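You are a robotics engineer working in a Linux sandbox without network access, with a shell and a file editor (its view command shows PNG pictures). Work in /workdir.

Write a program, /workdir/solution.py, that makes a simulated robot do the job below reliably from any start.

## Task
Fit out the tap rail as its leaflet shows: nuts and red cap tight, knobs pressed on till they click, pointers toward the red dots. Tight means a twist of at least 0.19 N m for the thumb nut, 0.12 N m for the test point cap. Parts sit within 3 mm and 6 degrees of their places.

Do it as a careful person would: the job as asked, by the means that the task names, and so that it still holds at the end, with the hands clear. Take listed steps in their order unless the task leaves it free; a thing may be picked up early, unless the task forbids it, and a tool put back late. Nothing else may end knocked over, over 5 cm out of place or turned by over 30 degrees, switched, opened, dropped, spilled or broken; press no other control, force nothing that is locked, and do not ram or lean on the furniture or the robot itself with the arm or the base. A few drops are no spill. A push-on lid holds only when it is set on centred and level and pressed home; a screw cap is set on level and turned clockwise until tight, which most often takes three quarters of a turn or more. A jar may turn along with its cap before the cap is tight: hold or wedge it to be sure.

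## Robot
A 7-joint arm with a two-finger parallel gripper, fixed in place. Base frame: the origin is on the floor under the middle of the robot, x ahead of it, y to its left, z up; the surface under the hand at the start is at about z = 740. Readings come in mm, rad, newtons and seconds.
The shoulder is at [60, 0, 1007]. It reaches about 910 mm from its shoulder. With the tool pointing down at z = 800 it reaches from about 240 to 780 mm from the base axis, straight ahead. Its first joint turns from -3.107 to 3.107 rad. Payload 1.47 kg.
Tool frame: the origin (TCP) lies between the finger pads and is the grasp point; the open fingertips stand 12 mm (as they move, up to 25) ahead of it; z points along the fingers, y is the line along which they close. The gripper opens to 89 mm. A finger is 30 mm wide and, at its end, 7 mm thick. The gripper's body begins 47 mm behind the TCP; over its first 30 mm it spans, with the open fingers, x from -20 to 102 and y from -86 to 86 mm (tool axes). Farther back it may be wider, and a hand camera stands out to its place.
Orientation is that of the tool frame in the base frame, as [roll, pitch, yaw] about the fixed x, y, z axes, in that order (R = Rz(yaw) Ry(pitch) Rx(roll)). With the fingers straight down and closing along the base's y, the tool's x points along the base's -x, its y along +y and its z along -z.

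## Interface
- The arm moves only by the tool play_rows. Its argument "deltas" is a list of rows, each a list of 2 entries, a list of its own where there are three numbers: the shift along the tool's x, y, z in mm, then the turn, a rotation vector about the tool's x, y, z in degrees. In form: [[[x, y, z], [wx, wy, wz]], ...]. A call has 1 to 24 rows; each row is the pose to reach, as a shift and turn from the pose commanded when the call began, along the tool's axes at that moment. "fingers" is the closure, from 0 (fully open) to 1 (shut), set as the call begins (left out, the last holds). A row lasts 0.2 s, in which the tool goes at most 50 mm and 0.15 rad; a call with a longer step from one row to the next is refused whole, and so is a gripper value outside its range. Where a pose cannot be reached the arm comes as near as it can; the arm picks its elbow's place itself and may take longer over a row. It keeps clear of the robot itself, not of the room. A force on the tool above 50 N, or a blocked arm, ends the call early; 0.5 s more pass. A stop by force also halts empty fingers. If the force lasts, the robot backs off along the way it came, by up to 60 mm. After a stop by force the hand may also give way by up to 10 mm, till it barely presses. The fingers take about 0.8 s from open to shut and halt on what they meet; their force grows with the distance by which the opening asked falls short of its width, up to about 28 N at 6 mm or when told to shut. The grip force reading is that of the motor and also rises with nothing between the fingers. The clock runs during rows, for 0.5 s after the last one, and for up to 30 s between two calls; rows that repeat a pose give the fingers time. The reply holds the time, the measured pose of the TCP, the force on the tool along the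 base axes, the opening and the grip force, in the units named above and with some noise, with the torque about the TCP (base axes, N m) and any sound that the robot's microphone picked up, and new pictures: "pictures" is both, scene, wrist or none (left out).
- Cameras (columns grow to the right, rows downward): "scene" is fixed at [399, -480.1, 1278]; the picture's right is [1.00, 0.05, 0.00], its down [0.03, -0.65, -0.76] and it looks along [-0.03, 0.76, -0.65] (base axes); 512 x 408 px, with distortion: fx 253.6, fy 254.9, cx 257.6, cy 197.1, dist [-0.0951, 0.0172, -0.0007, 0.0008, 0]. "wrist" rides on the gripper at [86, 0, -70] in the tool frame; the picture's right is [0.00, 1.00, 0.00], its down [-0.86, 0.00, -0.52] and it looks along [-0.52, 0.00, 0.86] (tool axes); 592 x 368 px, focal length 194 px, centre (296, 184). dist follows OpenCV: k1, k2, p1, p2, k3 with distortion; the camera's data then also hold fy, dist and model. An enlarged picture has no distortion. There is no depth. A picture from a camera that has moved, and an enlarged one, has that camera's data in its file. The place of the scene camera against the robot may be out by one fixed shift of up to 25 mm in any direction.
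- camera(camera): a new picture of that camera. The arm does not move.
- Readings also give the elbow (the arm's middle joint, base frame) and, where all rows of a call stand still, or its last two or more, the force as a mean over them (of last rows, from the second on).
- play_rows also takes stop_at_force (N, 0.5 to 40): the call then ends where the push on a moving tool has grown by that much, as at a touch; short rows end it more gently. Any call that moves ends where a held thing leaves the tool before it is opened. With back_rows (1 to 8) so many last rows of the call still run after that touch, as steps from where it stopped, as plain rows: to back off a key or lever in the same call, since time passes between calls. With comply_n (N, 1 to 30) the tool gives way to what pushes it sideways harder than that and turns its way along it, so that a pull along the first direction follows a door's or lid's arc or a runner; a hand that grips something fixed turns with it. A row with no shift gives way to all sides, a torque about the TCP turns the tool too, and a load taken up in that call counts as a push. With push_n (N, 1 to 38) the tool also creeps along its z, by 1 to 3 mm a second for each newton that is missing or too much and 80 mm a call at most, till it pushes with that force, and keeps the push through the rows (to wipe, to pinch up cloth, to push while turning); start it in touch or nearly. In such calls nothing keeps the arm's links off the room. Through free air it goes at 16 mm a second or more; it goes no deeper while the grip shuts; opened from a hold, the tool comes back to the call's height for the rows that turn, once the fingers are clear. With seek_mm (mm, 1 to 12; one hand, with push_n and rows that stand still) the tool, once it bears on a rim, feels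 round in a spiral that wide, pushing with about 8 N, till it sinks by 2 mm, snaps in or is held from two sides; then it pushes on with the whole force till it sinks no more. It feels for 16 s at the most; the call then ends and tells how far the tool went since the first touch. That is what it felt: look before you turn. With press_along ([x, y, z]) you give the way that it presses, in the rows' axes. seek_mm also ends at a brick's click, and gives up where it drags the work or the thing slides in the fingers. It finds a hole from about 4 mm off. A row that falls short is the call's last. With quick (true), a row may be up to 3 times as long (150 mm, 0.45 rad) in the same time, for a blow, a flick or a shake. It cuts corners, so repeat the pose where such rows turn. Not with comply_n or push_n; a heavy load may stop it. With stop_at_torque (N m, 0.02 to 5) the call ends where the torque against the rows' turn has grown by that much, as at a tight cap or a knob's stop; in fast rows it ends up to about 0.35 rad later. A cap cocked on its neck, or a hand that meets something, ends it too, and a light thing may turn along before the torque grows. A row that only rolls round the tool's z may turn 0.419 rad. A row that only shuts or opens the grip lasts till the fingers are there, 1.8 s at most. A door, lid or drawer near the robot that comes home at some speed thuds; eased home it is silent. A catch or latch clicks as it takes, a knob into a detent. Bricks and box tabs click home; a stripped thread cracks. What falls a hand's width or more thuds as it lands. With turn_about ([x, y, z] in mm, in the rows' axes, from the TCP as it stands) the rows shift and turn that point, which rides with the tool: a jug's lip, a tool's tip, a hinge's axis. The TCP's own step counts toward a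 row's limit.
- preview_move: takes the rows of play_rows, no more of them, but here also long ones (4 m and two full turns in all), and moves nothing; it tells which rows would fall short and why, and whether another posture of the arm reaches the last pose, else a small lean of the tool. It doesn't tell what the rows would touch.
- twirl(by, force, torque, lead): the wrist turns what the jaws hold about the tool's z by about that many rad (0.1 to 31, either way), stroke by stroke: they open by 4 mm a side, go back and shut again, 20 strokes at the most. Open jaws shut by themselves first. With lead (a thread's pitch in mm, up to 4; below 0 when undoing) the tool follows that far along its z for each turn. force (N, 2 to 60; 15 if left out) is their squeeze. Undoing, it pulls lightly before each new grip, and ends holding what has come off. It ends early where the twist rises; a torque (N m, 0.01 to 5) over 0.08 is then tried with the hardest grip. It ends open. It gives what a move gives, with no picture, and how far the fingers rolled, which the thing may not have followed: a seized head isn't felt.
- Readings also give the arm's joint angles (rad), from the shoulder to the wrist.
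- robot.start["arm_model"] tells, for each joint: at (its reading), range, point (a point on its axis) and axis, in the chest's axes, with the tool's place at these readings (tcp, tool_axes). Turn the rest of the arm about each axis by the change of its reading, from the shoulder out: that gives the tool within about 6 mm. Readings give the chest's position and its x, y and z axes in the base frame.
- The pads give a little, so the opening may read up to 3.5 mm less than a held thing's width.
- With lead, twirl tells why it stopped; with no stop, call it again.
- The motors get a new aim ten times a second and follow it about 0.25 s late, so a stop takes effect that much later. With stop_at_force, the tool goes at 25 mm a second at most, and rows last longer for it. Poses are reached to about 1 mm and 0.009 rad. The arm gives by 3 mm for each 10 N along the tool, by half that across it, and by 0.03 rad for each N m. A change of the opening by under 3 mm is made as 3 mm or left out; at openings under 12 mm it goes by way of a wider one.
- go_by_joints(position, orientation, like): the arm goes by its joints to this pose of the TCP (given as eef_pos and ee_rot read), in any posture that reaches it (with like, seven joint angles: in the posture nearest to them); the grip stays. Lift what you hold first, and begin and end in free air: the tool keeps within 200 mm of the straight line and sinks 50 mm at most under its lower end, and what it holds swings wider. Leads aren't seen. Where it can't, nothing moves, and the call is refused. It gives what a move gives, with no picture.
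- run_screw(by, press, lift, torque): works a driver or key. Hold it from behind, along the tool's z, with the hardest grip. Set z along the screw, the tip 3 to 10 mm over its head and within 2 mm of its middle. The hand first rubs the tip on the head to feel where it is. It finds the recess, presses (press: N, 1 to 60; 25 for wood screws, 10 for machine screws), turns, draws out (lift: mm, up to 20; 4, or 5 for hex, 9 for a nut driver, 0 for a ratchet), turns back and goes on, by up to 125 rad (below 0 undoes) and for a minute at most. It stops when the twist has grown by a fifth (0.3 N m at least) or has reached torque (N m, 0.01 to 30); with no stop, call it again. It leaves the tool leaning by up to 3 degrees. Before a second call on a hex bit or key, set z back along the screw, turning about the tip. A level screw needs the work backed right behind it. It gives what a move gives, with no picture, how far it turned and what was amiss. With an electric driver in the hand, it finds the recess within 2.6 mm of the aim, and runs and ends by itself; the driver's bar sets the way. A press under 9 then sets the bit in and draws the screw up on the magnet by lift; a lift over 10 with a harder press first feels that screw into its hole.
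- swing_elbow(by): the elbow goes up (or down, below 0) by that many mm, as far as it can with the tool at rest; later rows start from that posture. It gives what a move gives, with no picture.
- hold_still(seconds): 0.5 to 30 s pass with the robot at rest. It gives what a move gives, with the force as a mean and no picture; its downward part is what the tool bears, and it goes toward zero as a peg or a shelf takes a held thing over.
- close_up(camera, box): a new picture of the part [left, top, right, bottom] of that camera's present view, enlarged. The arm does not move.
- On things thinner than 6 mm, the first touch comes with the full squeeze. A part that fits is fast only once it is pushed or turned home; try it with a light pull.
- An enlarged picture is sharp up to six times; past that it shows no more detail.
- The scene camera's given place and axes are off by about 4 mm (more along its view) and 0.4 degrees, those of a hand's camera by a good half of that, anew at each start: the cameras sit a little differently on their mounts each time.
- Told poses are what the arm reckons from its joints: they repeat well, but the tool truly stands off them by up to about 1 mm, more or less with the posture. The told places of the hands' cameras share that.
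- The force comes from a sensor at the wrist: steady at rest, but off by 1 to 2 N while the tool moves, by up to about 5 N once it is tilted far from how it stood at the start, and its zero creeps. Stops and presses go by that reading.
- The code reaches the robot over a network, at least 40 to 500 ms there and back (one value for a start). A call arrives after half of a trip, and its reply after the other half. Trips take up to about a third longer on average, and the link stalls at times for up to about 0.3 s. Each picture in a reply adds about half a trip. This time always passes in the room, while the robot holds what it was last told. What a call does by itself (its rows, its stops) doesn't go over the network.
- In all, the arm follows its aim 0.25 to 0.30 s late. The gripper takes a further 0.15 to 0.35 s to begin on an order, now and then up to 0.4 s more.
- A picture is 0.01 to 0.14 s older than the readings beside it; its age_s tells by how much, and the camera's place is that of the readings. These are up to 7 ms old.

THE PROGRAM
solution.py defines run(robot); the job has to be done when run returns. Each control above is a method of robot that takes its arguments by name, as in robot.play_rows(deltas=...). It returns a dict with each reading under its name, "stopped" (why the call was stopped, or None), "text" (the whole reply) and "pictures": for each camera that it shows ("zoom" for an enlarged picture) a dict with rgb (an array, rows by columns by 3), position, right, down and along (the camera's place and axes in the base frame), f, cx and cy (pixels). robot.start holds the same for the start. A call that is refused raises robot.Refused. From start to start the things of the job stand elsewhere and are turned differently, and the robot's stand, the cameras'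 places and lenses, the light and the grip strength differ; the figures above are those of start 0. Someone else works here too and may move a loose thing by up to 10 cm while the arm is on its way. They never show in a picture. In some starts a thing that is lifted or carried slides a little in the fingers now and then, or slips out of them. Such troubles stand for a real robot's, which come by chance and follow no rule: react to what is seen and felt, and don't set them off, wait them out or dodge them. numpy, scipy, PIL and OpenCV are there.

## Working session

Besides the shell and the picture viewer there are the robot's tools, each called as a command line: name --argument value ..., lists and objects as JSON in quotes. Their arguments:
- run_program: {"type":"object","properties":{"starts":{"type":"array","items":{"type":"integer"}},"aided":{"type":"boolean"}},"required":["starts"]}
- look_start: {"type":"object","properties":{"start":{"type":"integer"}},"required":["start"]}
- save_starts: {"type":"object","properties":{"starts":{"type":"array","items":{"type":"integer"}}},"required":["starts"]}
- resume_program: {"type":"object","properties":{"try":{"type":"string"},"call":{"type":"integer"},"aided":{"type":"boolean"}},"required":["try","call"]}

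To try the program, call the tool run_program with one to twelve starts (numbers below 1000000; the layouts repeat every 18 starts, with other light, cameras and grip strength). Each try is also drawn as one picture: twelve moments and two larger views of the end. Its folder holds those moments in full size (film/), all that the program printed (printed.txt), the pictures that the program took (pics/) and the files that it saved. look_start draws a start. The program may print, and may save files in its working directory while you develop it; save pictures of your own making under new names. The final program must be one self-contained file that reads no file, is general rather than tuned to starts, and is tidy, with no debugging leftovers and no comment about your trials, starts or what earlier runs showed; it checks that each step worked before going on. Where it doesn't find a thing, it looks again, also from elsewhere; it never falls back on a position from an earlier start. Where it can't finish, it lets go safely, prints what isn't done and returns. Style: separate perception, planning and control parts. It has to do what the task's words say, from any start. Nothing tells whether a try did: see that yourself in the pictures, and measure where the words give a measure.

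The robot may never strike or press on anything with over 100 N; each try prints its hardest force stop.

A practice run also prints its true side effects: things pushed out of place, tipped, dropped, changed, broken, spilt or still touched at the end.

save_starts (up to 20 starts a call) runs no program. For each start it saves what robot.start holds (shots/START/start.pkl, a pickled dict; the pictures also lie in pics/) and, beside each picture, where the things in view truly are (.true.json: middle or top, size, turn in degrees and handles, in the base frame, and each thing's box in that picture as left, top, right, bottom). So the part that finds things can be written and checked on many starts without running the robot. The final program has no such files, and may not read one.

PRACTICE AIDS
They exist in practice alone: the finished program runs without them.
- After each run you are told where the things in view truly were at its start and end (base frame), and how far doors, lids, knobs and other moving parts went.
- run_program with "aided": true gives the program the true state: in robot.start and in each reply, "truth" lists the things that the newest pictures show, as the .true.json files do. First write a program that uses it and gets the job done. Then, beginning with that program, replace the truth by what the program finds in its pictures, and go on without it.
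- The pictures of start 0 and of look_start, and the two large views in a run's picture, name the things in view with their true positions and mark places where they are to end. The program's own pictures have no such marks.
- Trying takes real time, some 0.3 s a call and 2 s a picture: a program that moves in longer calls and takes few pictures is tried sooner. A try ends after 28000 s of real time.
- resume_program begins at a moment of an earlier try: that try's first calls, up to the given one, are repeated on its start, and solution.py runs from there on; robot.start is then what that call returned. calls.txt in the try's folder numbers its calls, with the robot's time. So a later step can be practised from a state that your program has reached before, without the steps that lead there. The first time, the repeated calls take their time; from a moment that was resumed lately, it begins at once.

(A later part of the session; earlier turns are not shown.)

```bash
cd /workdir && cat src/12_things.py; cat src/44_job.py
```

```text
# The rail's frame: origin on the bench under the middle nipple, x toward the
# test point, y toward the forks.  A part's frame: origin in the middle of its
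# foot, axes as the rail's once the part is fitted.

TAP_XS = (-70.0, 0.0, 70.0)
POST_XS = (-112.0, 122.0)
TEST_POINT_X = 178.0
BOARD = box(-175, 205, -35, 52.5, 0, 10)
TUBE = box(-160, 194, -11.5, 11.5, 10, 32)
ALONG_Y = turn([-np.pi / 2, 0, 0])


def nipple(x):
    return [Lathe([(4.35, 32), (4.35, 49.6), (3.0, 51.3)], [(2.05, 51.3)], Pose([x, 0, 0]))]


def fork(x):
    return [box(x - 11, x + 11, 30, 36, 10, 52.5), box(x - 11, x - 5.3, 30, 36, 52.5, 66),
            box(x + 5.3, x + 11, 30, 36, 52.5, 66)]


def post(x):
    return [Prism(polygon(7.55, 6, np.pi / 6), 32, 77.7, Pose([x, 0, 0])),
            Lathe([(2.85, 77.7), (2.85, 91.4), (2.05, 92.2)], at=Pose([x, 0, 0]))]


def test_point(x):
    return [Prism(polygon(10.2, 6, np.pi / 6), 32, 41, Pose([x, 0, 0])),
            Lathe([(4.9, 41), (4.9, 49.2), (3.95, 50.2)], at=Pose([x, 0, 0]))]


def bore_mark(radius, z):
    """The mouth of a blind bore.  It alone tells which way up its part is, so its many corners give it weight."""
    return Mark(polygon(radius, 140), z)


RAIL = Shape([BOARD, TUBE, *test_point(TEST_POINT_X), *post(POST_XS[0]), *post(POST_XS[1]),
              *(solid for x in TAP_XS for solid in nipple(x) + fork(x))], step=2.5)

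CAP = Shape([Lathe([(11.6, 0.1), (11.6, 14.4), (10.8, 15.2)], smooth=[1]), bore_mark(5.5, 0.1)], 0.8)
SEAL = Shape([Lathe([(9, 0.4), (9, 7.3), (8.4, 8)], [(4.85, 0), (4.85, 7.35), (5.5, 8)])], 0.7)
TAP_BODY = Shape([Lathe([(11.7, 0), (11.7, 12.3)]), box(-11.6, 11.6, -12.5, 12.5, 12.3, 25.5),
                  Lathe([(3.9, 25.5), (3.9, 70.9), (2.5, 72.3)])])
OUTLET = Shape([Lathe([(4.35, 22.6), (4.35, 40.6)], [(2.2, 40.6)], Pose([0, 0, 18.1], ALONG_Y))], 0.8)
TAP = Shape([*TAP_BODY.solids, Prism(polygon(7, 6, np.pi / 6), 12.5, 22.6, Pose([0, 0, 18.1], ALONG_Y)),
             *OUTLET.solids])
SWITCH = Shape([box(-15.35, 15.35, -12.85, 12.85, 3.9, 12.85), *(Mark(polygon(4.65, 32), z) for z in (3.9, 12.85)),
                box(-15.35, -13.4, -12.85, 12.85, 0, 3.9), box(13.4, 15.35, -12.85, 12.85, 0, 3.9)], 0.9)
RED_DOTS = np.array([(x, 23.35, 10.5) for x in TAP_XS])
PANEL_HOLES = [polygon(5.65, 36, 0, x) for x in TAP_XS] + [polygon(3.7, 24, 0, x) for x in POST_XS]
PANEL_FACE = Shape([*(Mark(hole, 10.5) for hole in PANEL_HOLES),
                    *(Mark(polygon(3.0, 16, 0, x, y), z) for x, y, z in RED_DOTS)])
PANEL = Shape([box(-130, 140, -27, 27, 8, 10.5), box(-130, 140, -27, -25, 0, 8), box(-130, 140, 25, 27, 0, 8),
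               *PANEL_FACE.solids, *(Mark(hole, 8) for hole in PANEL_HOLES)], 4.0)
PANEL_MIDDLE = np.array([5, 0, 5.25])
NUT = Shape([Lathe([(7.5, 0), (7.5, 5.4), (13, 5.41), (13, 13.35), (12.35, 14)],
                   [(3.3, 0), (3.3, 13.35), (3.95, 14)])], 0.8)
BEZEL = Shape([Lathe([(18.5, 0.8), (18.5, 6.8), (17.5, 8)], [(4.6, 0), (4.6, 6.8), (5.45, 8)])], 1.0)
KNOB = Shape([Lathe([(17, 0.2), (17, 24.1), (15.2, 25.3)], smooth=[2]), bore_mark(4.4, 0.2)], 1.0)
POINTER = Shape([Mark(rectangle(-1.5, 1.5, 0.8, 15.6), 26)], 0.5)


@dataclass(frozen=True, eq=False)
class Kind:
    """A sort of loose part."""

    name: str
    shape: Shape
    colour: str
    face: float           # height of the face by which it is found
    radius: float         # of that face
    height: float
    band: tuple           # the heights between which the fingers may grip it
    rests: tuple          # how it may lie after a fall: its tilt and its turn about its own axis, in degrees
    steady: float         # the tilt, in degrees, from which it comes to stand by itself
    sure: float           # the share of its edges that has to show
    period: float = 0.0   # the turn after which it looks the same; 0 if any turn will do
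    turned: bool = True   # whether its outline is the same from all sides

    @property
    def core(self):
        """The middle of its bulk."""
        return min(self.face, self.height / 2) * UP


ON_EDGE, ON_TOP = (90, 0), (180, 0)
CAPS = Kind("red cap", CAP, "red", 15, 11.2, 15.2, (1, 14), (ON_EDGE, ON_TOP), 31, 0.4)
SEALS = Kind("seal", SEAL, "green", 8, 8.8, 8, (0.5, 7.5), (ON_EDGE,), 35, 0.45)
TAPS = Kind("tap", TAP, "brass", 22, 13, 72.3, (30, 66), ((95, 0), (95, 90), (95, 180)), 4, 0.3, 2 * np.pi, False)
SWITCHES = Kind("spark switch", SWITCH, "blue", 12.85, 14, 12.85, (4, 12.5), (ON_EDGE, (90, 90), ON_TOP), 31, 0.45,
                np.pi, False)
PANELS = Kind("control panel", PANEL, "grey", 10.5, 27, 10.5, (0, 10.5), (ON_TOP,), 0, 0.53, 2 * np.pi, False)
NUTS = Kind("thumb nut", NUT, "grey", 14, 12.7, 14, (5.5, 13.5), ((44, 0), ON_EDGE, ON_TOP), 20, 0.5)
BEZELS = Kind("bezel", BEZEL, "grey", 8, 18, 8, (0.5, 7.5), (ON_EDGE,), 35, 0.5)
KNOBS = Kind("knob", KNOB, "grey", 24.5, 16.6, 26, (1, 24), (ON_EDGE, ON_TOP), 31, 0.5, 2 * np.pi)
KINDS = (CAPS, SEALS, TAPS, SWITCHES, PANELS, NUTS, BEZELS, KNOBS)

# The twist (N m) that makes a threaded part tight.
TIGHT = {CAPS: 0.12, NUTS: 0.19}


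@dataclass(frozen=True, eq=False)
class Seat:
    """Where a part belongs on the rail."""

    kind: Kind
    x: float
    z: float       # of the part's foot when it is home
    entry: float   # of the part's foot when it meets its pin
    pin: Shape     # what it goes on to

    @property
    def pose(self):
        return Pose([self.x, 0, self.z])

    @property
    def depth(self):
        return self.entry - self.z

    @property
    def name(self):
        return f"{self.kind.name} at x = {self.x:.0f} on the rail"


SPINDLE_TOP = 113.7
FITTED_PANEL = box(-130, 140, -27, 27, 70.9, 81.4)


def spindles(*xs):
    return Shape([Lathe([(3.9, SPINDLE_TOP - 22), (3.9, SPINDLE_TOP - 1.4), (2.5, SPINDLE_TOP)], at=Pose([x, 0, 0]))
                  for x in xs], 0.6)


# In the leaflet's order.
SEATS = [Seat(CAPS, TEST_POINT_X, 41.4, 50.2, Shape(test_point(TEST_POINT_X), 0.6)),
         *(Seat(SEALS, x, 33.2, 51.3, Shape(nipple(x), 0.6)) for x in TAP_XS),
         *(Seat(TAPS, x, 41.4, 51.3, Shape(nipple(x), 0.6)) for x in TAP_XS),
         *(Seat(SWITCHES, x, 63.3, SPINDLE_TOP - 3.9, spindles(x)) for x in TAP_XS),
         Seat(PANELS, 0, FITTED_PANEL.z0, SPINDLE_TOP - 8, spindles(*TAP_XS)),
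         *(Seat(NUTS, x, 81.3, 92.2, Shape(post(x)[1:], 0.5)) for x in POST_XS),
         *(Seat(BEZELS, x, 81.5, SPINDLE_TOP, spindles(x)) for x in TAP_XS),
         *(Seat(KNOBS, x, 93.7, SPINDLE_TOP, spindles(x)) for x in TAP_XS)]


class Fitter:
    """Fits one part after another to the rail, and checks each."""

    ATTEMPTS = 8
    # The push (N) that gets a held part on to its pin.
    PUSH = {CAPS: 5, NUTS: 5, KNOBS: 24}
    # How far over its place a part may show.  A twist or a click tells more than a picture; a seal carries a tap.
    PROUD = {CAPS: 3.6, NUTS: 3.6, KNOBS: 3.6, SEALS: 1.4}

    def __init__(self, handler):
        self.handler, self.arm, self.camera = handler, handler.arm, handler.camera
        self.bench, self.planner = handler.bench, handler.planner
        self.rail = self.bench.rail  # as it showed at the present seat
        self.visited = False         # whether a part may be on the present pin
        self.clicks = 0              # how many had been heard when the present seat was begun

    def complete(self, seat):
        """Fits a seat's part, trying again after a setback."""
        self.rail, self.visited, self.clicks = self.bench.rail, False, self.arm.clicks
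        for attempt in range(self.ATTEMPTS):
            try:
                if attempt:
                    self.handler.back_off()
                self.fit(seat)
                self.bench.mark_fitted(seat)
                return
            except Setback as setback:
                print(f"{seat.name}: {setback}")
        raise Setback(f"the {seat.name} could not be fitted")

    def fit(self, seat):
        kind, handler = seat.kind, self.handler
        tool, found = None, None
        if self.visited or kind in self.bench.fallen:
            tool = self.planner.at_seat(seat)
            handler.travel(tool.raised(seat.depth + 25))
            self.arm.set_gap(GRIPS[kind][0].width + Grip.LET_GO)
            found = self.inspect(seat)
        if found is None:
            handler.fetch(kind, self.bench.rail @ seat.pose)
        elif self.askew(seat, found) or kind not in (CAPS, NUTS, SEALS, KNOBS) and not self.is_home(seat, found):
            self.take_off(seat, found)
        if handler.move is not None:
            tool = self.align(seat)
            found = self.insert(seat, tool)
            if kind is KNOBS:
                found = self.inspect(seat)
                if found is None or self.askew(seat, found):
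                    raise Setback("it does not point to its dot")
        if kind in TIGHT:
            self.screw_down(seat, tool, found)
        elif kind in (SEALS, KNOBS):
            self.press_home(seat, tool)
        found = self.inspect(seat)
        if found is None or not self.is_home(seat, found):
            raise Setback("it is not in its place")

    def inspect(self, seat):
        """The pose, in the rail's frame, of the part on a seat's pin; None if none shows."""
        kind = seat.kind
        view = self.camera.look(self.rail.to_world([seat.x, 0, seat.z + kind.face]), 1.3 if kind is PANELS else 3)
        view.screens.append((self.bench.assembly(), self.rail))
        score, pose = sight_seated(view, seat, self.rail)
        if kind is TAPS:
            pose = self.rail.inverse() @ self.handler.scout.finder.read_outlet(view, self.rail @ pose)
        if score > 0.7 * kind.sure:
            return pose
        score, pose = sight_cocked(view, seat, self.rail) if kind is SEALS else (0.0, None)
        return pose if score > kind.sure else None

    @staticmethod
    def askew(seat, pose):
        return seat.kind.period > 0 and abs(wrap(pose.yaw, seat.kind.period)) > 4 * DEG

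    def is_home(self, seat, pose):
        return -3 < pose.p[2] - seat.z < self.PROUD.get(seat.kind, 2.4) and not self.askew(seat, pose)

    def take_off(self, seat, found):
        """Lifts a part that sits badly off its pin again."""
        part = Part(seat.kind, self.rail @ found)
        move = self.planner.transfer(part, self.rail @ seat.pose)
        if move is None:
            raise Setback("it sits badly and cannot be gripped")
        self.handler.travel(move.take.raised(seat.depth + 25))
        self.arm.set_gap(move.grip.width + move.grip.room)
        self.handler.grasp(move, [])
        self.clicks = self.arm.clicks

    def align(self, seat):
        """Brings the held part just over its pin.  Returns the tool's pose that has the part home."""
        arm, handler, kind = self.arm, self.handler, seat.kind
        tool = handler.tool_for(self.rail @ seat.pose, handler.move.leave)
        target, views = self.rail.to_world([seat.x, 0, seat.entry + 8]), []
        self.visited = True
        if kind is PANELS:
            handler.travel(tool.raised(seat.depth + 20))
        else:
            handler.travel(tool.raised(seat.depth + 69))
            views.append(self.camera.look(target, 3))
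            arm.line(tool.raised(seat.depth + 14), 15)
        views.append(self.camera.look(target, 1.3 if kind is PANELS else 3))
        handler.check_held(views[-1])
        if kind is not PANELS:
            for view in views:
                view.screens.append((kind.shape, view.tool @ handler.in_hand))
            self.rail = sight_pin(views, self.bench.assembly(), seat.pin, self.bench.rail)
        return handler.tool_for(self.rail @ seat.pose, tool)

    def insert(self, seat, home):
        """Lowers the held part on to its pin and lets go.  Returns its pose in the rail's frame."""
        arm, kind = self.arm, seat.kind
        arm.line(home.raised(seat.depth + 3))
        arm.zero_force()
        near = home.raised(max(-3, seat.depth - 6))
        arm.feel(near, 1.2, 3 if kind is SEALS else 4) or arm.feel(home.raised(-4), 2.5)
        enough = home.p[2] + (seat.depth - 2.5 if kind in TIGHT else min(8, seat.depth - 4))
        if kind in TIGHT:
            self.start_thread()
        elif kind is not SEALS and arm.pose.p[2] > enough:
            arm.press(self.PUSH.get(kind, 8), home.p[2] + 2)
        if kind is not SEALS and arm.pose.p[2] > enough:
            self.feel_for_pin(seat, home)
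            if arm.pose.p[2] > enough:
                raise Setback("it does not go on to its pin")
        found = self.rail.inverse() @ arm.pose @ self.handler.in_hand
        self.handler.let_go(0 if kind in TIGHT else 25)
        return found

    def feel_for_pin(self, seat, home):
        arm = self.arm
        arm.rest(6, push_n=max(8, 0.7 * self.PUSH.get(seat.kind, 8)), seek_mm=4)
        if seat.kind in TIGHT:
            self.start_thread()
        else:
            arm.feel(home.raised(-4), 2.5)

    def start_thread(self):
        """Turns the held part a third of a turn under a light push, so that its thread takes."""
        arm = self.arm
        arm.rest(5, push_n=5)
        for _ in range(3):
            if arm.joints[6] < 1.9:
                arm.follow([arm.aim @ spin_by(0.15 * i) for i in range(1, 7)], push_n=5)

    def screw_down(self, seat, tool, found):
        """Runs a threaded part down and proves that it is tight."""
        arm, needed = self.arm, TIGHT[seat.kind]
        open_gap = GRIPS[seat.kind][0].width + Grip.LET_GO
        if arm.pose.p[2] > tool.p[2] + found.p[2] - seat.z + 5:
            arm.feel(tool.raised(found.p[2] - seat.z), 4)
        turned, stopped = 0.0, None
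        while not stopped and turned < 70:
            stopped, rolled = arm.twirl(20, needed + 0.075, 1.0)
            turned += max(rolled, 5)
        for _ in range(3):
            borne = arm.twist(needed + 0.06) if stopped and "twist" in stopped else 0.0
            arm.set_gap(open_gap)
            if borne > needed + 0.025:
                break
            arm.line(arm.aim @ spin_by(-35 * DEG))
        arm.line(arm.aim.raised(25), 12)
        if borne <= needed + 0.025:
            raise Setback(f"it did not come tight: {stopped}")

    def press_home(self, seat, tool):
        """Presses on a part's top with the fingertips: astride the nipple for a seal, shut for a knob."""
        arm, kind = self.arm, seat.kind
        gap = 11.0 if kind is SEALS else 6.0
        home = Pose(self.rail.to_world([seat.x, 0, seat.z + kind.height + tip_ahead(gap)]), tool.R)
        arm.line(home.raised(seat.depth + 6))
        arm.set_gap(gap)
        arm.zero_force()
        arm.feel(home.raised(-3), 2.0)
        if kind is SEALS:
            if arm.press(26, home.p[2] - 2) > home.p[2] + 1.3:
                arm.press(43, home.p[2] + 0.3)
        elif arm.clicks == self.clicks:
            arm.press(46, home.p[2] - 3, till_click=True)
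        if kind is KNOBS:
            arm.line(home.raised(25), 12)
        arm.set_gap(GRIPS[kind][0].width + Grip.LET_GO)  # round a nipple, they may have closed on it
        arm.line(home.raised(25), 12)
        if kind is KNOBS and arm.clicks == self.clicks:
            raise Setback("it has not clicked")


def run(robot):
    scout = Scout(robot, Arm(robot))
    handler = None
    try:
        scout.prepare()
        handler = Handler(scout)
        fitter = Fitter(handler)
        for seat in SEATS:
            fitter.complete(seat)
    except Setback as setback:
        print(f"Stopped: {setback}.")
    if handler is not None:
        for step in (handler.back_off, scout.rise):
            try:
                step()
            except Setback as setback:
                print(f"While clearing the hand: {setback}.")
    missing = [seat.name for seat in SEATS if scout.bench is None or seat not in scout.bench.fitted]
    print("Not done: " + "; ".join(missing) if missing else "The tap rail is fitted out.")
```

```bash
cd /workdir && cat src/43_handler.py; sed -n 420,520p src/34_plans.py; cat src/30_arm_model.py
```

```text
class Handler:
    """Picks parts up, carries them and sets them down."""

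    CRUISE = 135.0

    def __init__(self, scout):
        self.scout, self.arm, self.camera = scout, scout.arm, scout.camera
        self.bench, self.planner = scout.bench, scout.planner
        self.move = None       # the move of the part in the hand
        self.in_hand = Pose()  # that part's pose in the tool's frame

    def hang(self, tool):
        """How far the fingers, or what they hold, reach below the TCP."""
        points = tip_corners(self.arm.gap)
        if self.move is not None:
            points = np.vstack([points, self.in_hand.to_world(self.move.part.kind.shape.surface)])
        return -(points @ tool.R[2]).min()

    def travel(self, goal):
        """Rises, goes over everything on the bench and comes down on a pose.  One that fails is not planned again."""
        arm, kinematics = self.arm, self.arm.kinematics
        try:
            if self.move is None and (arm.aim.tilt < 170 * DEG or max(abs(arm.joints[[2, 4]])) > 0.7):
                self.scout.rise()
                arm.swing(kinematics.above(goal, arm.aim.p[2]))
            height = self.bench.level + self.CRUISE + max(self.hang(arm.aim), self.hang(goal))
            up, over = kinematics.above(arm.aim, height), kinematics.above(goal, height)
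            path = kinematics.sweep(up, arm.joints, over, arm.posture(over))
            arm.go(between(arm.aim, up, 30) + path + between(over, goal, 30))
        except Setback as setback:
            if not arm.only_slipped(str(setback)):
                self.bench.bumps.append(goal)
            raise

    def fetch(self, kind, goal):
        """Ends with a part of this kind in the hand, held so that it can be set at the goal."""
        for _ in range(10):
            self.scout.search(kind)
            move = self.planner.next_move(kind, goal)
            if move is None:
                self.bench.forget(kind)
                raise Setback(f"no {kind.name} can be gripped")
            if isinstance(move, Drag):
                self.drag(move)
            elif self.pick(move):
                if move.goal is goal:
                    return
                if isinstance(move, Flip):
                    self.turn_over(move)
                else:
                    self.put_down(move.leave)
        raise Setback(f"no {kind.name} could be picked up")

    def pick(self, move):
        """Takes the part of a move.  Returns False where it is not as it was thought to be."""
        part, grip, kind = move.part, move.grip, move.part.kind
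        self.travel(backed(move.take, Planner.APPROACH))
        self.arm.set_gap(grip.width + grip.room)
        self.arm.zero_force()
        view, seen = self.scout.look_at(part)
        if seen is None:
            return False
        period = kind.period if part.stands else 2 * np.pi
        turned = wrap(rotvec_of(seen.pose.R @ part.pose.R.T)[2], period) if period else 0.0
        height = self.bench.floor_under(part) if part.stands else part.pose.p[2]
        seen.pose = Pose([*seen.pose.p[:2], height], turn(UP * turned) @ part.pose.R)
        take = seen.pose @ part.pose.inverse() @ move.take
        if (np.linalg.norm(seen.pose.p - part.pose.p) > 6 or abs(turned) > 8 * DEG
                or hand_clearance(self.bench.obstacles(seen), take, grip.width + grip.room) < 0.5):
            return False
        self.grasp(replace(move, part=seen, take=take), [view])
        return True

    def grasp(self, move, views):
        """Comes down round a part, makes sure that it is between the fingers, grips and lifts it."""
        arm, part, grip, kind = self.arm, move.part, move.grip, move.part.kind
        if arm.feel(move.take, 4.5, 5) and arm.pose.p[2] > move.take.p[2] + 2:
            part.examined = False
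            self.bench.fallen.add(kind)
            self.bench.bumps.append(move.take)
            raise Setback(f"the fingers met something over the {kind.name}")
        pose = self.see_between_fingers(part, views)
        bears = self.close(grip)
        self.bench.parts = [other for other in self.bench.parts if other is not part]
        self.move, self.in_hand = move, grip.rolled @ arm.pose.inverse() @ pose
        self.in_hand.p[1] = 0.0
        if not (bears and self.grips()):
            self.let_go(0)
            self.bench.bumps.append(move.take)
            self.scout.recover(kind, part.middle)
            raise Setback(f"the fingers did not close on the {kind.name} as they should")
        if arm.feel(move.take.raised(10), 5, 40):
            self.let_go(Planner.APPROACH)
            raise Setback(f"the {kind.name} does not come away")
        arm.line(move.take.raised(Planner.APPROACH), 15)
        if arm.squeeze < 0.25:
            raise Setback(f"the {kind.name} has not come along")

    def close(self, grip):
        """Shuts the fingers; on a soft part no farther than till they bear on it.  Returns whether they do."""
        for tighter in (0, 0.8, 1.6) if grip.ask else (0,):
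            if tighter:
                self.arm.set_gap(grip.width + grip.room)
            self.arm.set_gap(grip.ask - tighter)
            self.arm.rest(2)
            if self.arm.squeeze > 0.45:
                return True
        return False

    def see_between_fingers(self, part, views):
        """The pose of the part that the open fingers stand round, as far as the camera can see it."""
        kind = part.kind
        low = self.camera.look(part.middle, {PANELS: 1.2, TAPS: 2.6}.get(kind, 3.5))
        if views and not self.scout.finder.in_sight(part.middle, low):
            return part.pose
        slack = np.array([2, 2, 2, 0, 0, 0 if kind.turned and part.stands else 0.05])
        score, pose = refine(views + [low], kind.shape, part.pose, slack, blur=8)
        if min(score, refine([low], kind.shape, pose, np.array([1, 1, 0, 0, 0, 0]))[0]) < 0.6 * kind.sure:
            raise Setback(f"the {kind.name} is not between the fingers")
        return pose

    def grips(self):
        """Whether the opening is that of the part which should be in the hand."""
        return -self.move.grip.play < self.arm.gap - self.move.grip.width < 2.0

    def check_held(self, view):
        """Measures where the part sits between the fingers."""
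        kind, expected = self.move.part.kind, view.tool @ self.in_hand
        score, pose = sight_held(view, kind, expected)
        if not self.grips() or score < 0.6 * kind.sure or np.linalg.norm(pose.p - expected.p) > 1.8:
            raise Setback(f"the {kind.name} has moved in the fingers")
        self.in_hand = view.tool.inverse() @ pose

    def tool_for(self, goal, near):
        """The tool's pose, close to near, that has the held part at the goal."""
        kind, part = self.move.part.kind, near @ self.in_hand
        spin = wrap(goal.yaw - part.yaw, kind.period) if kind.period else 0.0
        upright = Pose.upright(goal.p, part.yaw + spin)
        return upright @ self.in_hand.inverse()

    def put_down(self, tool):
        """Sets the held part on the bench, with the tool at about this pose."""
        arm, part = self.arm, self.move.part
        self.travel(tool.raised(40))
        arm.zero_force()
        arm.feel(tool.raised(8), 5, 3) or arm.feel(tool.raised(-3), 1.2, 3)
        if part.stands and arm.pose.p[2] > tool.p[2] + 8:  # a fallen one may have swung down in the fingers
            raise Setback("the place for setting a part down is taken")
        placed = Part(part.kind, arm.pose @ self.in_hand, 1.0)
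        self.let_go(placed.surface[:, 2].max() - self.bench.level + 15)
        if part.stands:
            self.bench.parts.append(replace(placed, pose=Pose.upright(placed.pose.p, placed.pose.yaw)))
        else:
            self.scout.recover(part.kind, placed.middle)

    def turn_over(self, move):
        """Swings the held panel through and lays it down on its other side."""
        arm = self.arm
        arm.go(move.swing)
        arm.zero_force()
        for tool in move.arc:
            if arm.feel(tool, 5, 15):
                break
        self.let_go(30)
        self.scout.recover(PANELS, move.goal.p)

    def drag(self, move):
        """Sets the fingertips on a panel and draws it along."""
        arm = self.arm
        self.travel(move.take.raised(Planner.APPROACH))
        arm.set_gap(move.grip.width)
        arm.zero_force()
        if not arm.feel(move.take.raised(20), 5, 3) and arm.feel(move.take.raised(-6), 2, 3):
            arm.rest(6, push_n=8)
            arm.follow(between(arm.aim, arm.aim.shifted(move.leave.p - move.take.p), 4), push_n=8)
        arm.line(arm.aim.raised(30), 12)
        self.scout.recover(PANELS, move.goal.p)

    def let_go(self, rise):
        self.arm.set_gap(max(self.arm.gap, self.move.grip.width) + Grip.LET_GO)
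        self.move = None
        self.arm.line(backed(self.arm.aim, rise), 12)

    def holds_something(self):
        """Whether anything is left in the hand.  Round a soft part the fingers would not close, so it is looked for."""
        grip, kind = self.move.grip, self.move.part.kind
        self.arm.rest(8)
        if not grip.ask:
            return self.arm.gap > 0.5 * grip.width
        points = (self.arm.pose @ self.in_hand).to_world(kind.shape.surface)
        view = self.camera.look(points.mean(0), 3)
        return has_colour(view.colours(points), kind.colour, self.scout.wood).mean() > 0.25

    def back_off(self):
        """Lifts the hand gently after a setback and empties it.  What does not come along is let go."""
        if self.arm.feel(self.arm.aim.raised(45), 4.5, 25):
            self.move = None
            self.arm.set_gap(self.arm.gap + Grip.LET_GO)
            self.arm.feel(self.arm.aim.raised(45), 4.5, 25)
        if self.move is not None:
            self.empty_hand()

    def empty_hand(self):
        """Puts back what is still in the hand, or looks for what has fallen out of it."""
        move = self.move
        if not self.holds_something():
            self.let_go(0)
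            self.scout.recover(move.part.kind, self.arm.pose.p)
        elif not move.part.stands or move.part.pose.p[2] < self.bench.level + 5 and not move.grip.roll:
            self.put_down(move.take)
        else:
            spots = self.planner.free_spots(move.part)
            if not spots:
                raise Setback("there is no room to set a part down")
            self.put_down(spots[0] @ move.part.pose.inverse() @ move.take @ move.grip.rolled.inverse())


                axes = tool_down(self.bench.rail.yaw + np.pi / 2 + yaw * DEG, lean * DEG)
                tool = viewpoint(target, axes, distance, 18 * DEG)
                if self.kinematics.solve(tool) is not None:
                    return tool
        return None


# =============================================================================
# Planning
# =============================================================================

FULL_GAP = 88.8
CAMERA_IN_TOOL = np.array([86.0, 0.0, -70.0])


def tool_down(yaw, lean=0.0):
    """Tool axes with the camera toward yaw; a positive lean points the fingers that way too."""
    x = heading(yaw)
    return np.c_[x, np.cross(-UP, x), -UP] @ turn([0, lean, 0])


def backed(tool, way):
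    """A tool pose drawn back, as nearly straight up as the plane of the pads allows."""
    return tool.shifted(way * unit(UP - tool.R[2, 1] * tool.R[:, 1]))


def tip_ahead(gap):
    """How far the fingertips stand ahead of the TCP; they swing on an arc."""
    return np.sqrt(53.0 ** 2 - ((gap - 19) / 2) ** 2) - 27.8


def tip_corners(gap):
    """The corners of the fingertips in the tool's frame: away from the camera, and toward it."""
    return np.array([(x, 0, tip_ahead(gap)) for x in (-15.0, 15.0)])


def hand_boxes(gap):
    """The hand as boxes (x from, x to, |y| from, |y| to, z of the front face) that reach back."""
    half, tip = gap / 2, tip_ahead(gap)
    elbow_y, elbow_z = np.interp(gap, [0, 22, 62, 89], [53, 63, 79, 87]), np.interp(
        gap, [0, 22, 40, 62, 89], [-37, -42, -47, -55, -66])
    boxes = [(-16, 16, half, half + 7, tip), (-9, 9, half, half + 14, tip - 9),
             (-15, 15, half - 2, half + 17, tip - 39), (-22, 32, 0, 51, -47), (-38, 38, 0, 51, -105),
             (-57, 0, 0, 18, -79), (72, 112, 0, 15, -65), (0, 80, 0, 12, -86), (-70, 70, 0, 70, -160)]
    for share in np.arange(6) / 6:
        boxes.append((-8, 8, half, half + 18 + (share + 1 / 6) * (elbow_y - half - 18),
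                      tip - 43 + share * (elbow_z - tip + 43)))
    return np.array(boxes, float)


def hand_clearance(points, tool, gap):
    """Least distance from the hand to these points, below zero where one lies inside it."""
    x, y, z = tool.to_local(points).T
    near = (abs(x) < 170) & (abs(y) < 150)
    if not near.any():
        return 60.0
    x, y, z = x[near, None], abs(y[near, None]), z[near, None]
    x0, x1, y0, y1, front = hand_boxes(gap).T
    outside = np.stack([np.maximum(x0 - x, x - x1), np.maximum(np.where(y0 > 0, y0 - y, -99), y - y1), z - front])
    distance = np.linalg.norm(np.maximum(outside, 0), axis=0) + np.minimum(outside.max(0), 0)
    return min(60.0, distance.min())


def blocks_sight(points, tool):
    """Whether any of these points on top of things stands between the hand's camera and the fingertips."""
    x, y, z = tool.to_local(points).T
    line = np.interp(x, [0, CAMERA_IN_TOOL[0]], [tip_ahead(30), CAMERA_IN_TOOL[2]])
    return ((x > 16) & (x < CAMERA_IN_TOOL[0] + 10) & (abs(y) < 15) & (z < line + 14)).any()


def finger_screen(gap):
    """The fingers as a shape, to tell what they hide from the camera."""
    half, tip = gap / 2, tip_ahead(gap)
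    solids = []
    for side in (-1, 1):
        for x, thick, back, front in ((16, 7, 40, 0), (9, 14, 45, 9), (15, 18, 70, 39)):
            y0, y1 = sorted((side * (half + 1), side * (half + thick)))
            solids.append(box(-x, x, y0, y1, tip - back, tip - front))
    return Shape(solids)


class Kinematics:
    """The arm as the robot describes it, kept in one upright posture."""

    EASY = np.array([(-2.9, 2.9), (-0.55, 1.9), (-1, 1), (0.62, 2.9), (-2.9, 2.9), (0.2, 2.9), (-2.9, 2.9)])
    WRIST = 247.0
    HOUSING = 80.0
    REACH = 717.0

    def __init__(self, start):
        model = start["arm_model"]
        chest = Pose(start["chest position"], np.transpose(start["chest axes"]))
        self.rest = np.array(model["at"])
        self.points = chest.to_world(model["point"])
        self.axes = unit(np.array(model["axis"]) @ chest.R.T)
        self.tool = tool_pose(start)
        self.shoulder = self.points[0]

    def bearing(self, point):
        return bearing_of(point - self.shoulder)

    def radius(self, point):
        return np.hypot(*(point - self.shoulder)[:2])

    def stretch(self, tool):
        """How far the wrist is from the shoulder."""
        return np.linalg.norm(tool.p - self.WRIST * tool.R[:, 2] - self.shoulder)

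    def above(self, tool, height):
        """The pose raised to a height, and drawn in or pushed out where the arm could not hold it there."""
        tool = tool.raised(max(0.0, height - tool.p[2]))
        outward = heading(self.bearing(tool.p - self.WRIST * tool.R[:, 2]))
        poses = [tool.shifted(shift * outward) for shift in sorted(range(-200, 151, 8), key=abs)]
        poses = [pose for pose in poses if self.stretch(pose) < self.REACH] or [tool]
        return next((pose for pose in poses if self.solve(pose) is not None), poses[0])

    def forward(self, joints):
        """The tool's pose, its Jacobian and the place of each joint."""
        link, points, axes = Pose(), [], []
        for point, axis, angle in zip(self.points, self.axes, joints - self.rest):
            points.append(link.to_world(point))
            axes.append(link.R @ axis)
            spin = turn(axis * angle)
            link = link @ Pose(point - spin @ point, spin)
        tool = link @ self.tool
        return tool, np.vstack([np.cross(axes, tool.p - np.array(points)).T, np.transpose(axes)]), points

    def solve(self, goal):
        """Joint angles for a tool pose, or None where it is out of comfortable reach."""
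        if self.stretch(goal) > self.REACH:
            return None
        bearing = self.bearing(goal.p - self.WRIST * goal.R[:, 2])
        joints = np.array([bearing, 0.3, 0, 1.5, 0, 1.3, wrap(bearing - goal.yaw)])
        for _ in range(25):
            tool, jacobian, _ = self.forward(joints)
            error = np.r_[(goal.p - tool.p) / 300, cv2.Rodrigues(goal.R @ tool.R.T)[0].ravel()]
            if abs(error).max() < 5e-4:
                joints[6] = wrap(joints[6])
                return joints if ((joints > self.EASY[:, 0]) & (joints < self.EASY[:, 1])).all() else None
            jacobian[:3] /= 300
            jacobian[:, 2] = 0
            step = jacobian.T @ np.linalg.solve(jacobian @ jacobian.T + 1e-4 * np.eye(6), error)
            joints = joints + step * min(1, 0.5 / abs(step).max())
        return None

    def wrist_is_clear(self, joints, points, level):
        """Whether the housing of the sixth joint stays over the bench and these points on top of things."""
        middle = self.forward(joints)[2][5]
        under = points[np.linalg.norm((points - middle)[:, :2], axis=1) < self.HOUSING]
        return middle[2] - self.HOUSING > under[:, 2].max(initial=level + 10)

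    def sweep(self, start, start_joints, goal, goal_joints):
        """Tool poses for rows that go round the shoulder and keep the wrist off its stop."""
        swing = wrap(self.bearing(goal.p) - self.bearing(start.p))
        roll = swing - (goal_joints[6] - start_joints[6])
        roll += wrap(goal.yaw - start.yaw - roll)
        lean = rotvec_of(turn(-UP * roll) @ goal.R @ start.R.T)
        way = max(abs(swing) * 750 + np.linalg.norm(goal.p - start.p), 350 * (abs(roll) + np.linalg.norm(lean)))
        count = int(way / 45) + 1
        poses = []
        for share in np.arange(1, count + 1) / count:
            radius = (1 - share) * self.radius(start.p) + share * self.radius(goal.p)
            point = self.shoulder + radius * heading(self.bearing(start.p) + share * swing)
            point[2] = (1 - share) * start.p[2] + share * goal.p[2]
            poses.append(Pose(point, turn(UP * roll * share) @ turn(lean * share) @ start.R))
        return poses


def between(start, goal, step=40.0):
    """Tool poses for the rows of a straight move; none if there is no way to go."""
    spin = rotvec_of(goal.R @ start.R.T)
    count = int(np.ceil(max(np.linalg.norm(goal.p - start.p) / step, np.linalg.norm(spin) / 0.13) - 1e-3))
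    return [Pose(start.p + share * (goal.p - start.p), turn(share * spin) @ start.R)
            for share in np.arange(1, count + 1) / max(count, 1)]


def tool_pose(reading):
    return Pose(reading["eef_pos"], Rotation.from_euler("xyz", reading["ee_rot"]).as_matrix())


def viewpoint(target, axes, distance, sight):
    """The tool pose that puts the target this far from the camera, at the angle sight from the tool's z."""
    line = np.array([-np.sin(sight), 0, np.cos(sight)])
    return Pose(target - axes @ (CAMERA_IN_TOOL + distance * line), axes)
```

save_starts --starts '[130]'

```text
shots/130: start.pkl, pics/000_scene.true.json, pics/000_wrist.true.json
```

```bash
cd /workdir && cmp solution.py tmp/final_v9.py && nproc && cat src/42_scout.py && cat tmp/fin.py | head -30 && cat py mkexp exp.py
```

```text
2
class Scout:
    """Finds the rail and keeps track of what lies on the bench."""

    BENCH_GUESS = 740.0
    HIGH = 210.0
    # Turn and lean of the tool (degrees), distance, angle of sight and aim along the rail.
    CALIBRATION_VIEWS = ((0, 0, 170, 10, 0), (0, -20, 170, 30, 0), (60, 0, 140, 30, -35), (130, 0, 150, 25, -35),
                         (90, 25, 200, 20, 35), (0, 10, 320, 18, 0), (-60, 0, 140, 30, 35), (-130, 0, 150, 25, 35),
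                         (-90, -20, 200, 25, -35))
    # Turn of the hand (degrees) and the places, in the rail's frame, that each survey looks at.
    SURVEYS = ((0, [(-290, 85), (0, 85), (290, 85), (290, -170), (0, -170), (-290, -170)]),
               (60, [(-400, -30), (-150, 130), (130, 130), (380, 60), (380, -200), (130, -130), (-130, -130),
                     (-380, -250)]))
    # Turn and slant of the hand (degrees) for the looks at a part that may have fallen over.
    ALL_ROUND = ((0, 0), (0, 35), (-110, 35), (110, 35))

    def __init__(self, robot, arm):
        self.arm, self.camera = arm, HandCamera(robot, arm)
        self.scene = View(robot.start["pictures"]["scene"])
        self.bench = self.planner = self.wood = None
        self.first_views = []  # of the bench before the work began
        self.misses = []       # the spots that were examined in vain since a part was last dropped

    @property
    def finder(self):
        return PartFinder(self.bench.rail, self.bench.assembly(), self.wood, self.first_views)

    def prepare(self):
        """Measures the rail and the camera's mount, then looks for the parts."""
        rail = self.find_rail()
        error, rail, misfit = calibrate(self.calibration_views(rail), rail)
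        if misfit > 0.6:
            raise Setback("the rail could not be measured")
        self.camera.mount = self.camera.mount @ error
        self.bench = Bench(rail)
        self.planner = Planner(self.arm.kinematics, self.bench)
        self.first_views = self.survey(0)
        self.bench.clutter = self.finder.clutter(self.first_views, self.bench.parts)

    def find_rail(self):
        """Looks from above where the scene picture or the last look shows something like it, and straight ahead."""
        kinematics = self.arm.kinematics
        start = np.r_[self.arm.pose.p[:2], self.BENCH_GUESS]
        ahead = kinematics.bearing(start)
        guesses, visited = guess_rails(self.scene, start, 4), []
        guesses.insert(2, Pose.upright(550 * heading(ahead) + UP * self.BENCH_GUESS, ahead + np.pi / 2))
        while guesses and len(visited) < 12:
            guess = guesses.pop(0)
            yaw = guess.yaw + np.pi / 2
            yaw += np.pi * (np.cos(yaw - kinematics.bearing(guess.p)) < 0)
            tool = viewpoint(guess.p, tool_down(yaw, 18 * DEG), 350, 18 * DEG)
            if (not 350 < kinematics.radius(guess.p) < 720 or kinematics.solve(tool) is None
                    or any(np.linalg.norm(guess.p - place) < 35 for place in visited)):
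                continue
            self.arm.swing(tool)
            visited.append(guess.p)
            score, rail = fit_rail(self.camera.look(guess.p, 1.6), guess)
            if score > 0.4:
                return rail
            guesses = guess_rails(self.camera.look(guess.p, 1.0), guess.p, 1) + guesses
        raise Setback("the rail was not found")

    def calibration_views(self, rail):
        views = []
        for yaw, lean, distance, sight, x in self.CALIBRATION_VIEWS:
            target = rail.to_world([x, 0, 50])
            tool = viewpoint(target, tool_down(rail.yaw + np.pi / 2 + yaw * DEG, lean * DEG), distance, sight * DEG)
            tool.p[2] = max(tool.p[2], rail.p[2] + 165)
            if self.arm.kinematics.solve(tool) is not None:
                self.arm.swing(tool)
                views.append(self.camera.look(target, max(2.6, distance / 80)))
        return views

    def rise(self):
        self.arm.line(self.arm.kinematics.above(self.arm.aim, self.bench.level + self.HIGH))

    def look_down(self, target, zoom, side=0, slant=0):
        """A view of a point from high over the bench, or None where the arm cannot get there."""
        tool = self.planner.viewpoint(target, 340, side, slant)
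        if tool is None:
            return None
        self.rise()
        self.arm.swing(tool)
        view = self.camera.look(target, zoom)
        view.screens.append((self.bench.assembly(), self.bench.rail))
        return view

    def survey(self, number):
        """Looks over the whole bench for standing parts.  Returns the views."""
        side, places = self.SURVEYS[number]
        self.rise()
        self.arm.set_gap(FULL_GAP)
        views = list(filter(None, (self.look_down(self.bench.rail.to_world([x, y, 0]), 1.8, side) for x, y in places)))
        self.wood = wood_tint([view.rgb[::4, ::4] for view in views])
        self.bench.parts = self.finder.update(self.bench.parts, self.bench.loose_kinds(), views)
        return views

    def examine(self, kind, point, strictness=1.0):
        """Looks at a spot from all sides.  Returns whether a part of this kind lies on it, whichever way up."""
        zoom = 1.6 if kind is PANELS else 5
        views = list(filter(None, (self.look_down(point + kind.core, zoom, *way) for way in self.ALL_ROUND)))
        part = self.finder.examine(kind, views, point) if views else Part(kind, Pose())
        if part.score < strictness * kind.sure:
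            return False
        self.bench.parts = [part] + [other for other in self.bench.parts if not (
            other.kind is kind and other.overlaps(part) or np.linalg.norm(other.middle - part.middle) < 10)]
        return True

    def examine_oddities(self, kind, views, near=None):
        """Examines what stands out in the views, the likeliest first, till a part of this kind is found.

        What scores over 1 was not there at first; it is believed even if it is partly hidden.
        """
        def misses(point):
            return sum(np.linalg.norm(point - other) < 12 for other in self.misses)

        oddities = [(score - (0 if near is None else np.hypot(*(point - near)[:2]) / 400), point) for view in views
                    for score, point in self.finder.suspects(kind, view, self.bench.shelves, self.bench.parts)]
        for _ in range(min(5, len(oddities))):
            score, point = max(oddities, key=lambda oddity: oddity[0] - misses(oddity[1]))
            if self.examine(kind, point, 0.7 if score > 1 else 1.0):
                return
            self.misses.append(point)

    def recover(self, kind, point):
        """Looks for a part that was dropped or tipped over near a point, and for what it has pushed aside."""
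        self.bench.fallen.update(self.bench.loose_kinds() if kind is PANELS else [kind])
        self.misses = []
        point = np.r_[point[:2], self.bench.level]
        view = self.look_down(point, 1.8)
        if view is None:
            return
        self.examine_oddities(kind, [view], point)
        kinds = [other for other in self.bench.loose_kinds() if other not in (kind, PANELS)]
        self.bench.parts = self.finder.update(self.bench.parts, kinds, [view])

    def knows(self, kind):
        """Whether a part of this kind is known.  Where one may have fallen over, each is seen from all sides first."""
        bench = self.bench
        for part in bench.parts_of(kind) if kind in bench.fallen else ():
            if not (part.examined or self.examine(kind, np.r_[part.middle[:2], bench.floor_under(part)], 0.8)):
                bench.parts = [other for other in bench.parts if other is not part]
        return bool(bench.parts_of(kind))

    def search(self, kind):
        """Looks again, and from elsewhere, till a part of this kind is known."""
        for number, (side, _) in enumerate(self.SURVEYS):
            if self.knows(kind):
                return
            views = self.survey(number)
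            if not self.knows(kind):
                close = [self.look_down(self.bench.rail.to_world([x, 0, 50]), 2.4, side) for x in (-80, 100)]
                self.examine_oddities(kind, views + list(filter(None, close)))
        if not self.knows(kind):
            raise Setback(f"no {kind.name} was found")

    def look_at(self, part):
        """Looks at a part from close by.  Returns the view, and the part as it is now or None."""
        kind, bench = part.kind, self.bench
        view = self.camera.look(part.middle, 1.2 if kind is PANELS else 2.4)
        if part.stands:
            bench.parts = self.finder.update(bench.parts, [k for k in bench.loose_kinds() if k is not PANELS], [view])
        else:
            score, pose = refine([view], kind.shape, part.pose, np.array([2, 2, 0, 0, 0, 0.05]), blur=6)
            bench.parts += [Part(kind, pose, score, True)] * int(score > 0.8 * kind.sure)
        if part in bench.parts:
            bench.parts.remove(part)
        return view, next((new for new in bench.parts_of(kind)
                           if new.stands == part.stands and part.overlaps(new)), None)


"""views of a final (unlogged) run, with the calibration of a logged run of the same start"""
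import sys,json
sys.path.insert(0,'/workdir/tmp')
import devsol as S
from devsol import *
from dev import *
import builtins; print=builtins.print
S._ROBOT[0]=object()
class U(S._U):
    def find_class(self,m,n):
        return getattr(S,n) if m in('solution','__main__','devsol') or hasattr(S,n) and m.split('.')[0] not in('numpy','scipy','builtins','copyreg','functools') else super().find_class(m,n)
def fitter_of(run,i): return U(open('/workdir/runs/%s/ck%d.pkl'%(run,i),'rb')).load()[0]
def view_of(run,n,f,gap):
    j=json.load(open('/workdir/runs/%s/pics/%03d_zoom.json'%(run,n))); j['rgb']=cv2.imread('/workdir/runs/%s/pics/%03d_zoom.png'%(run,n))[:,:,::-1].copy()
    j=j.get('camera',j) if 'position' not in j else j
    w=json.load(open('/workdir/runs/%s/pics/000_wrist.json'%run))
    k=f.arm.kinematics; told=k.tool.inverse()@told_pose(w)
    tool=told_pose(j)@told.inverse()
    v=View(j,tool@f.camera.mount,tool); v.screens=[(finger_screen(gap),tool)]; return v
#!/bin/bash
PYTHONPATH=/workdir:$PYTHONPATH exec python3 "$@"
#!/bin/bash
cd /workdir; ./mkcore; cat core.py devrun.py exp.py > solution.py; python3 -c "import solution"
```

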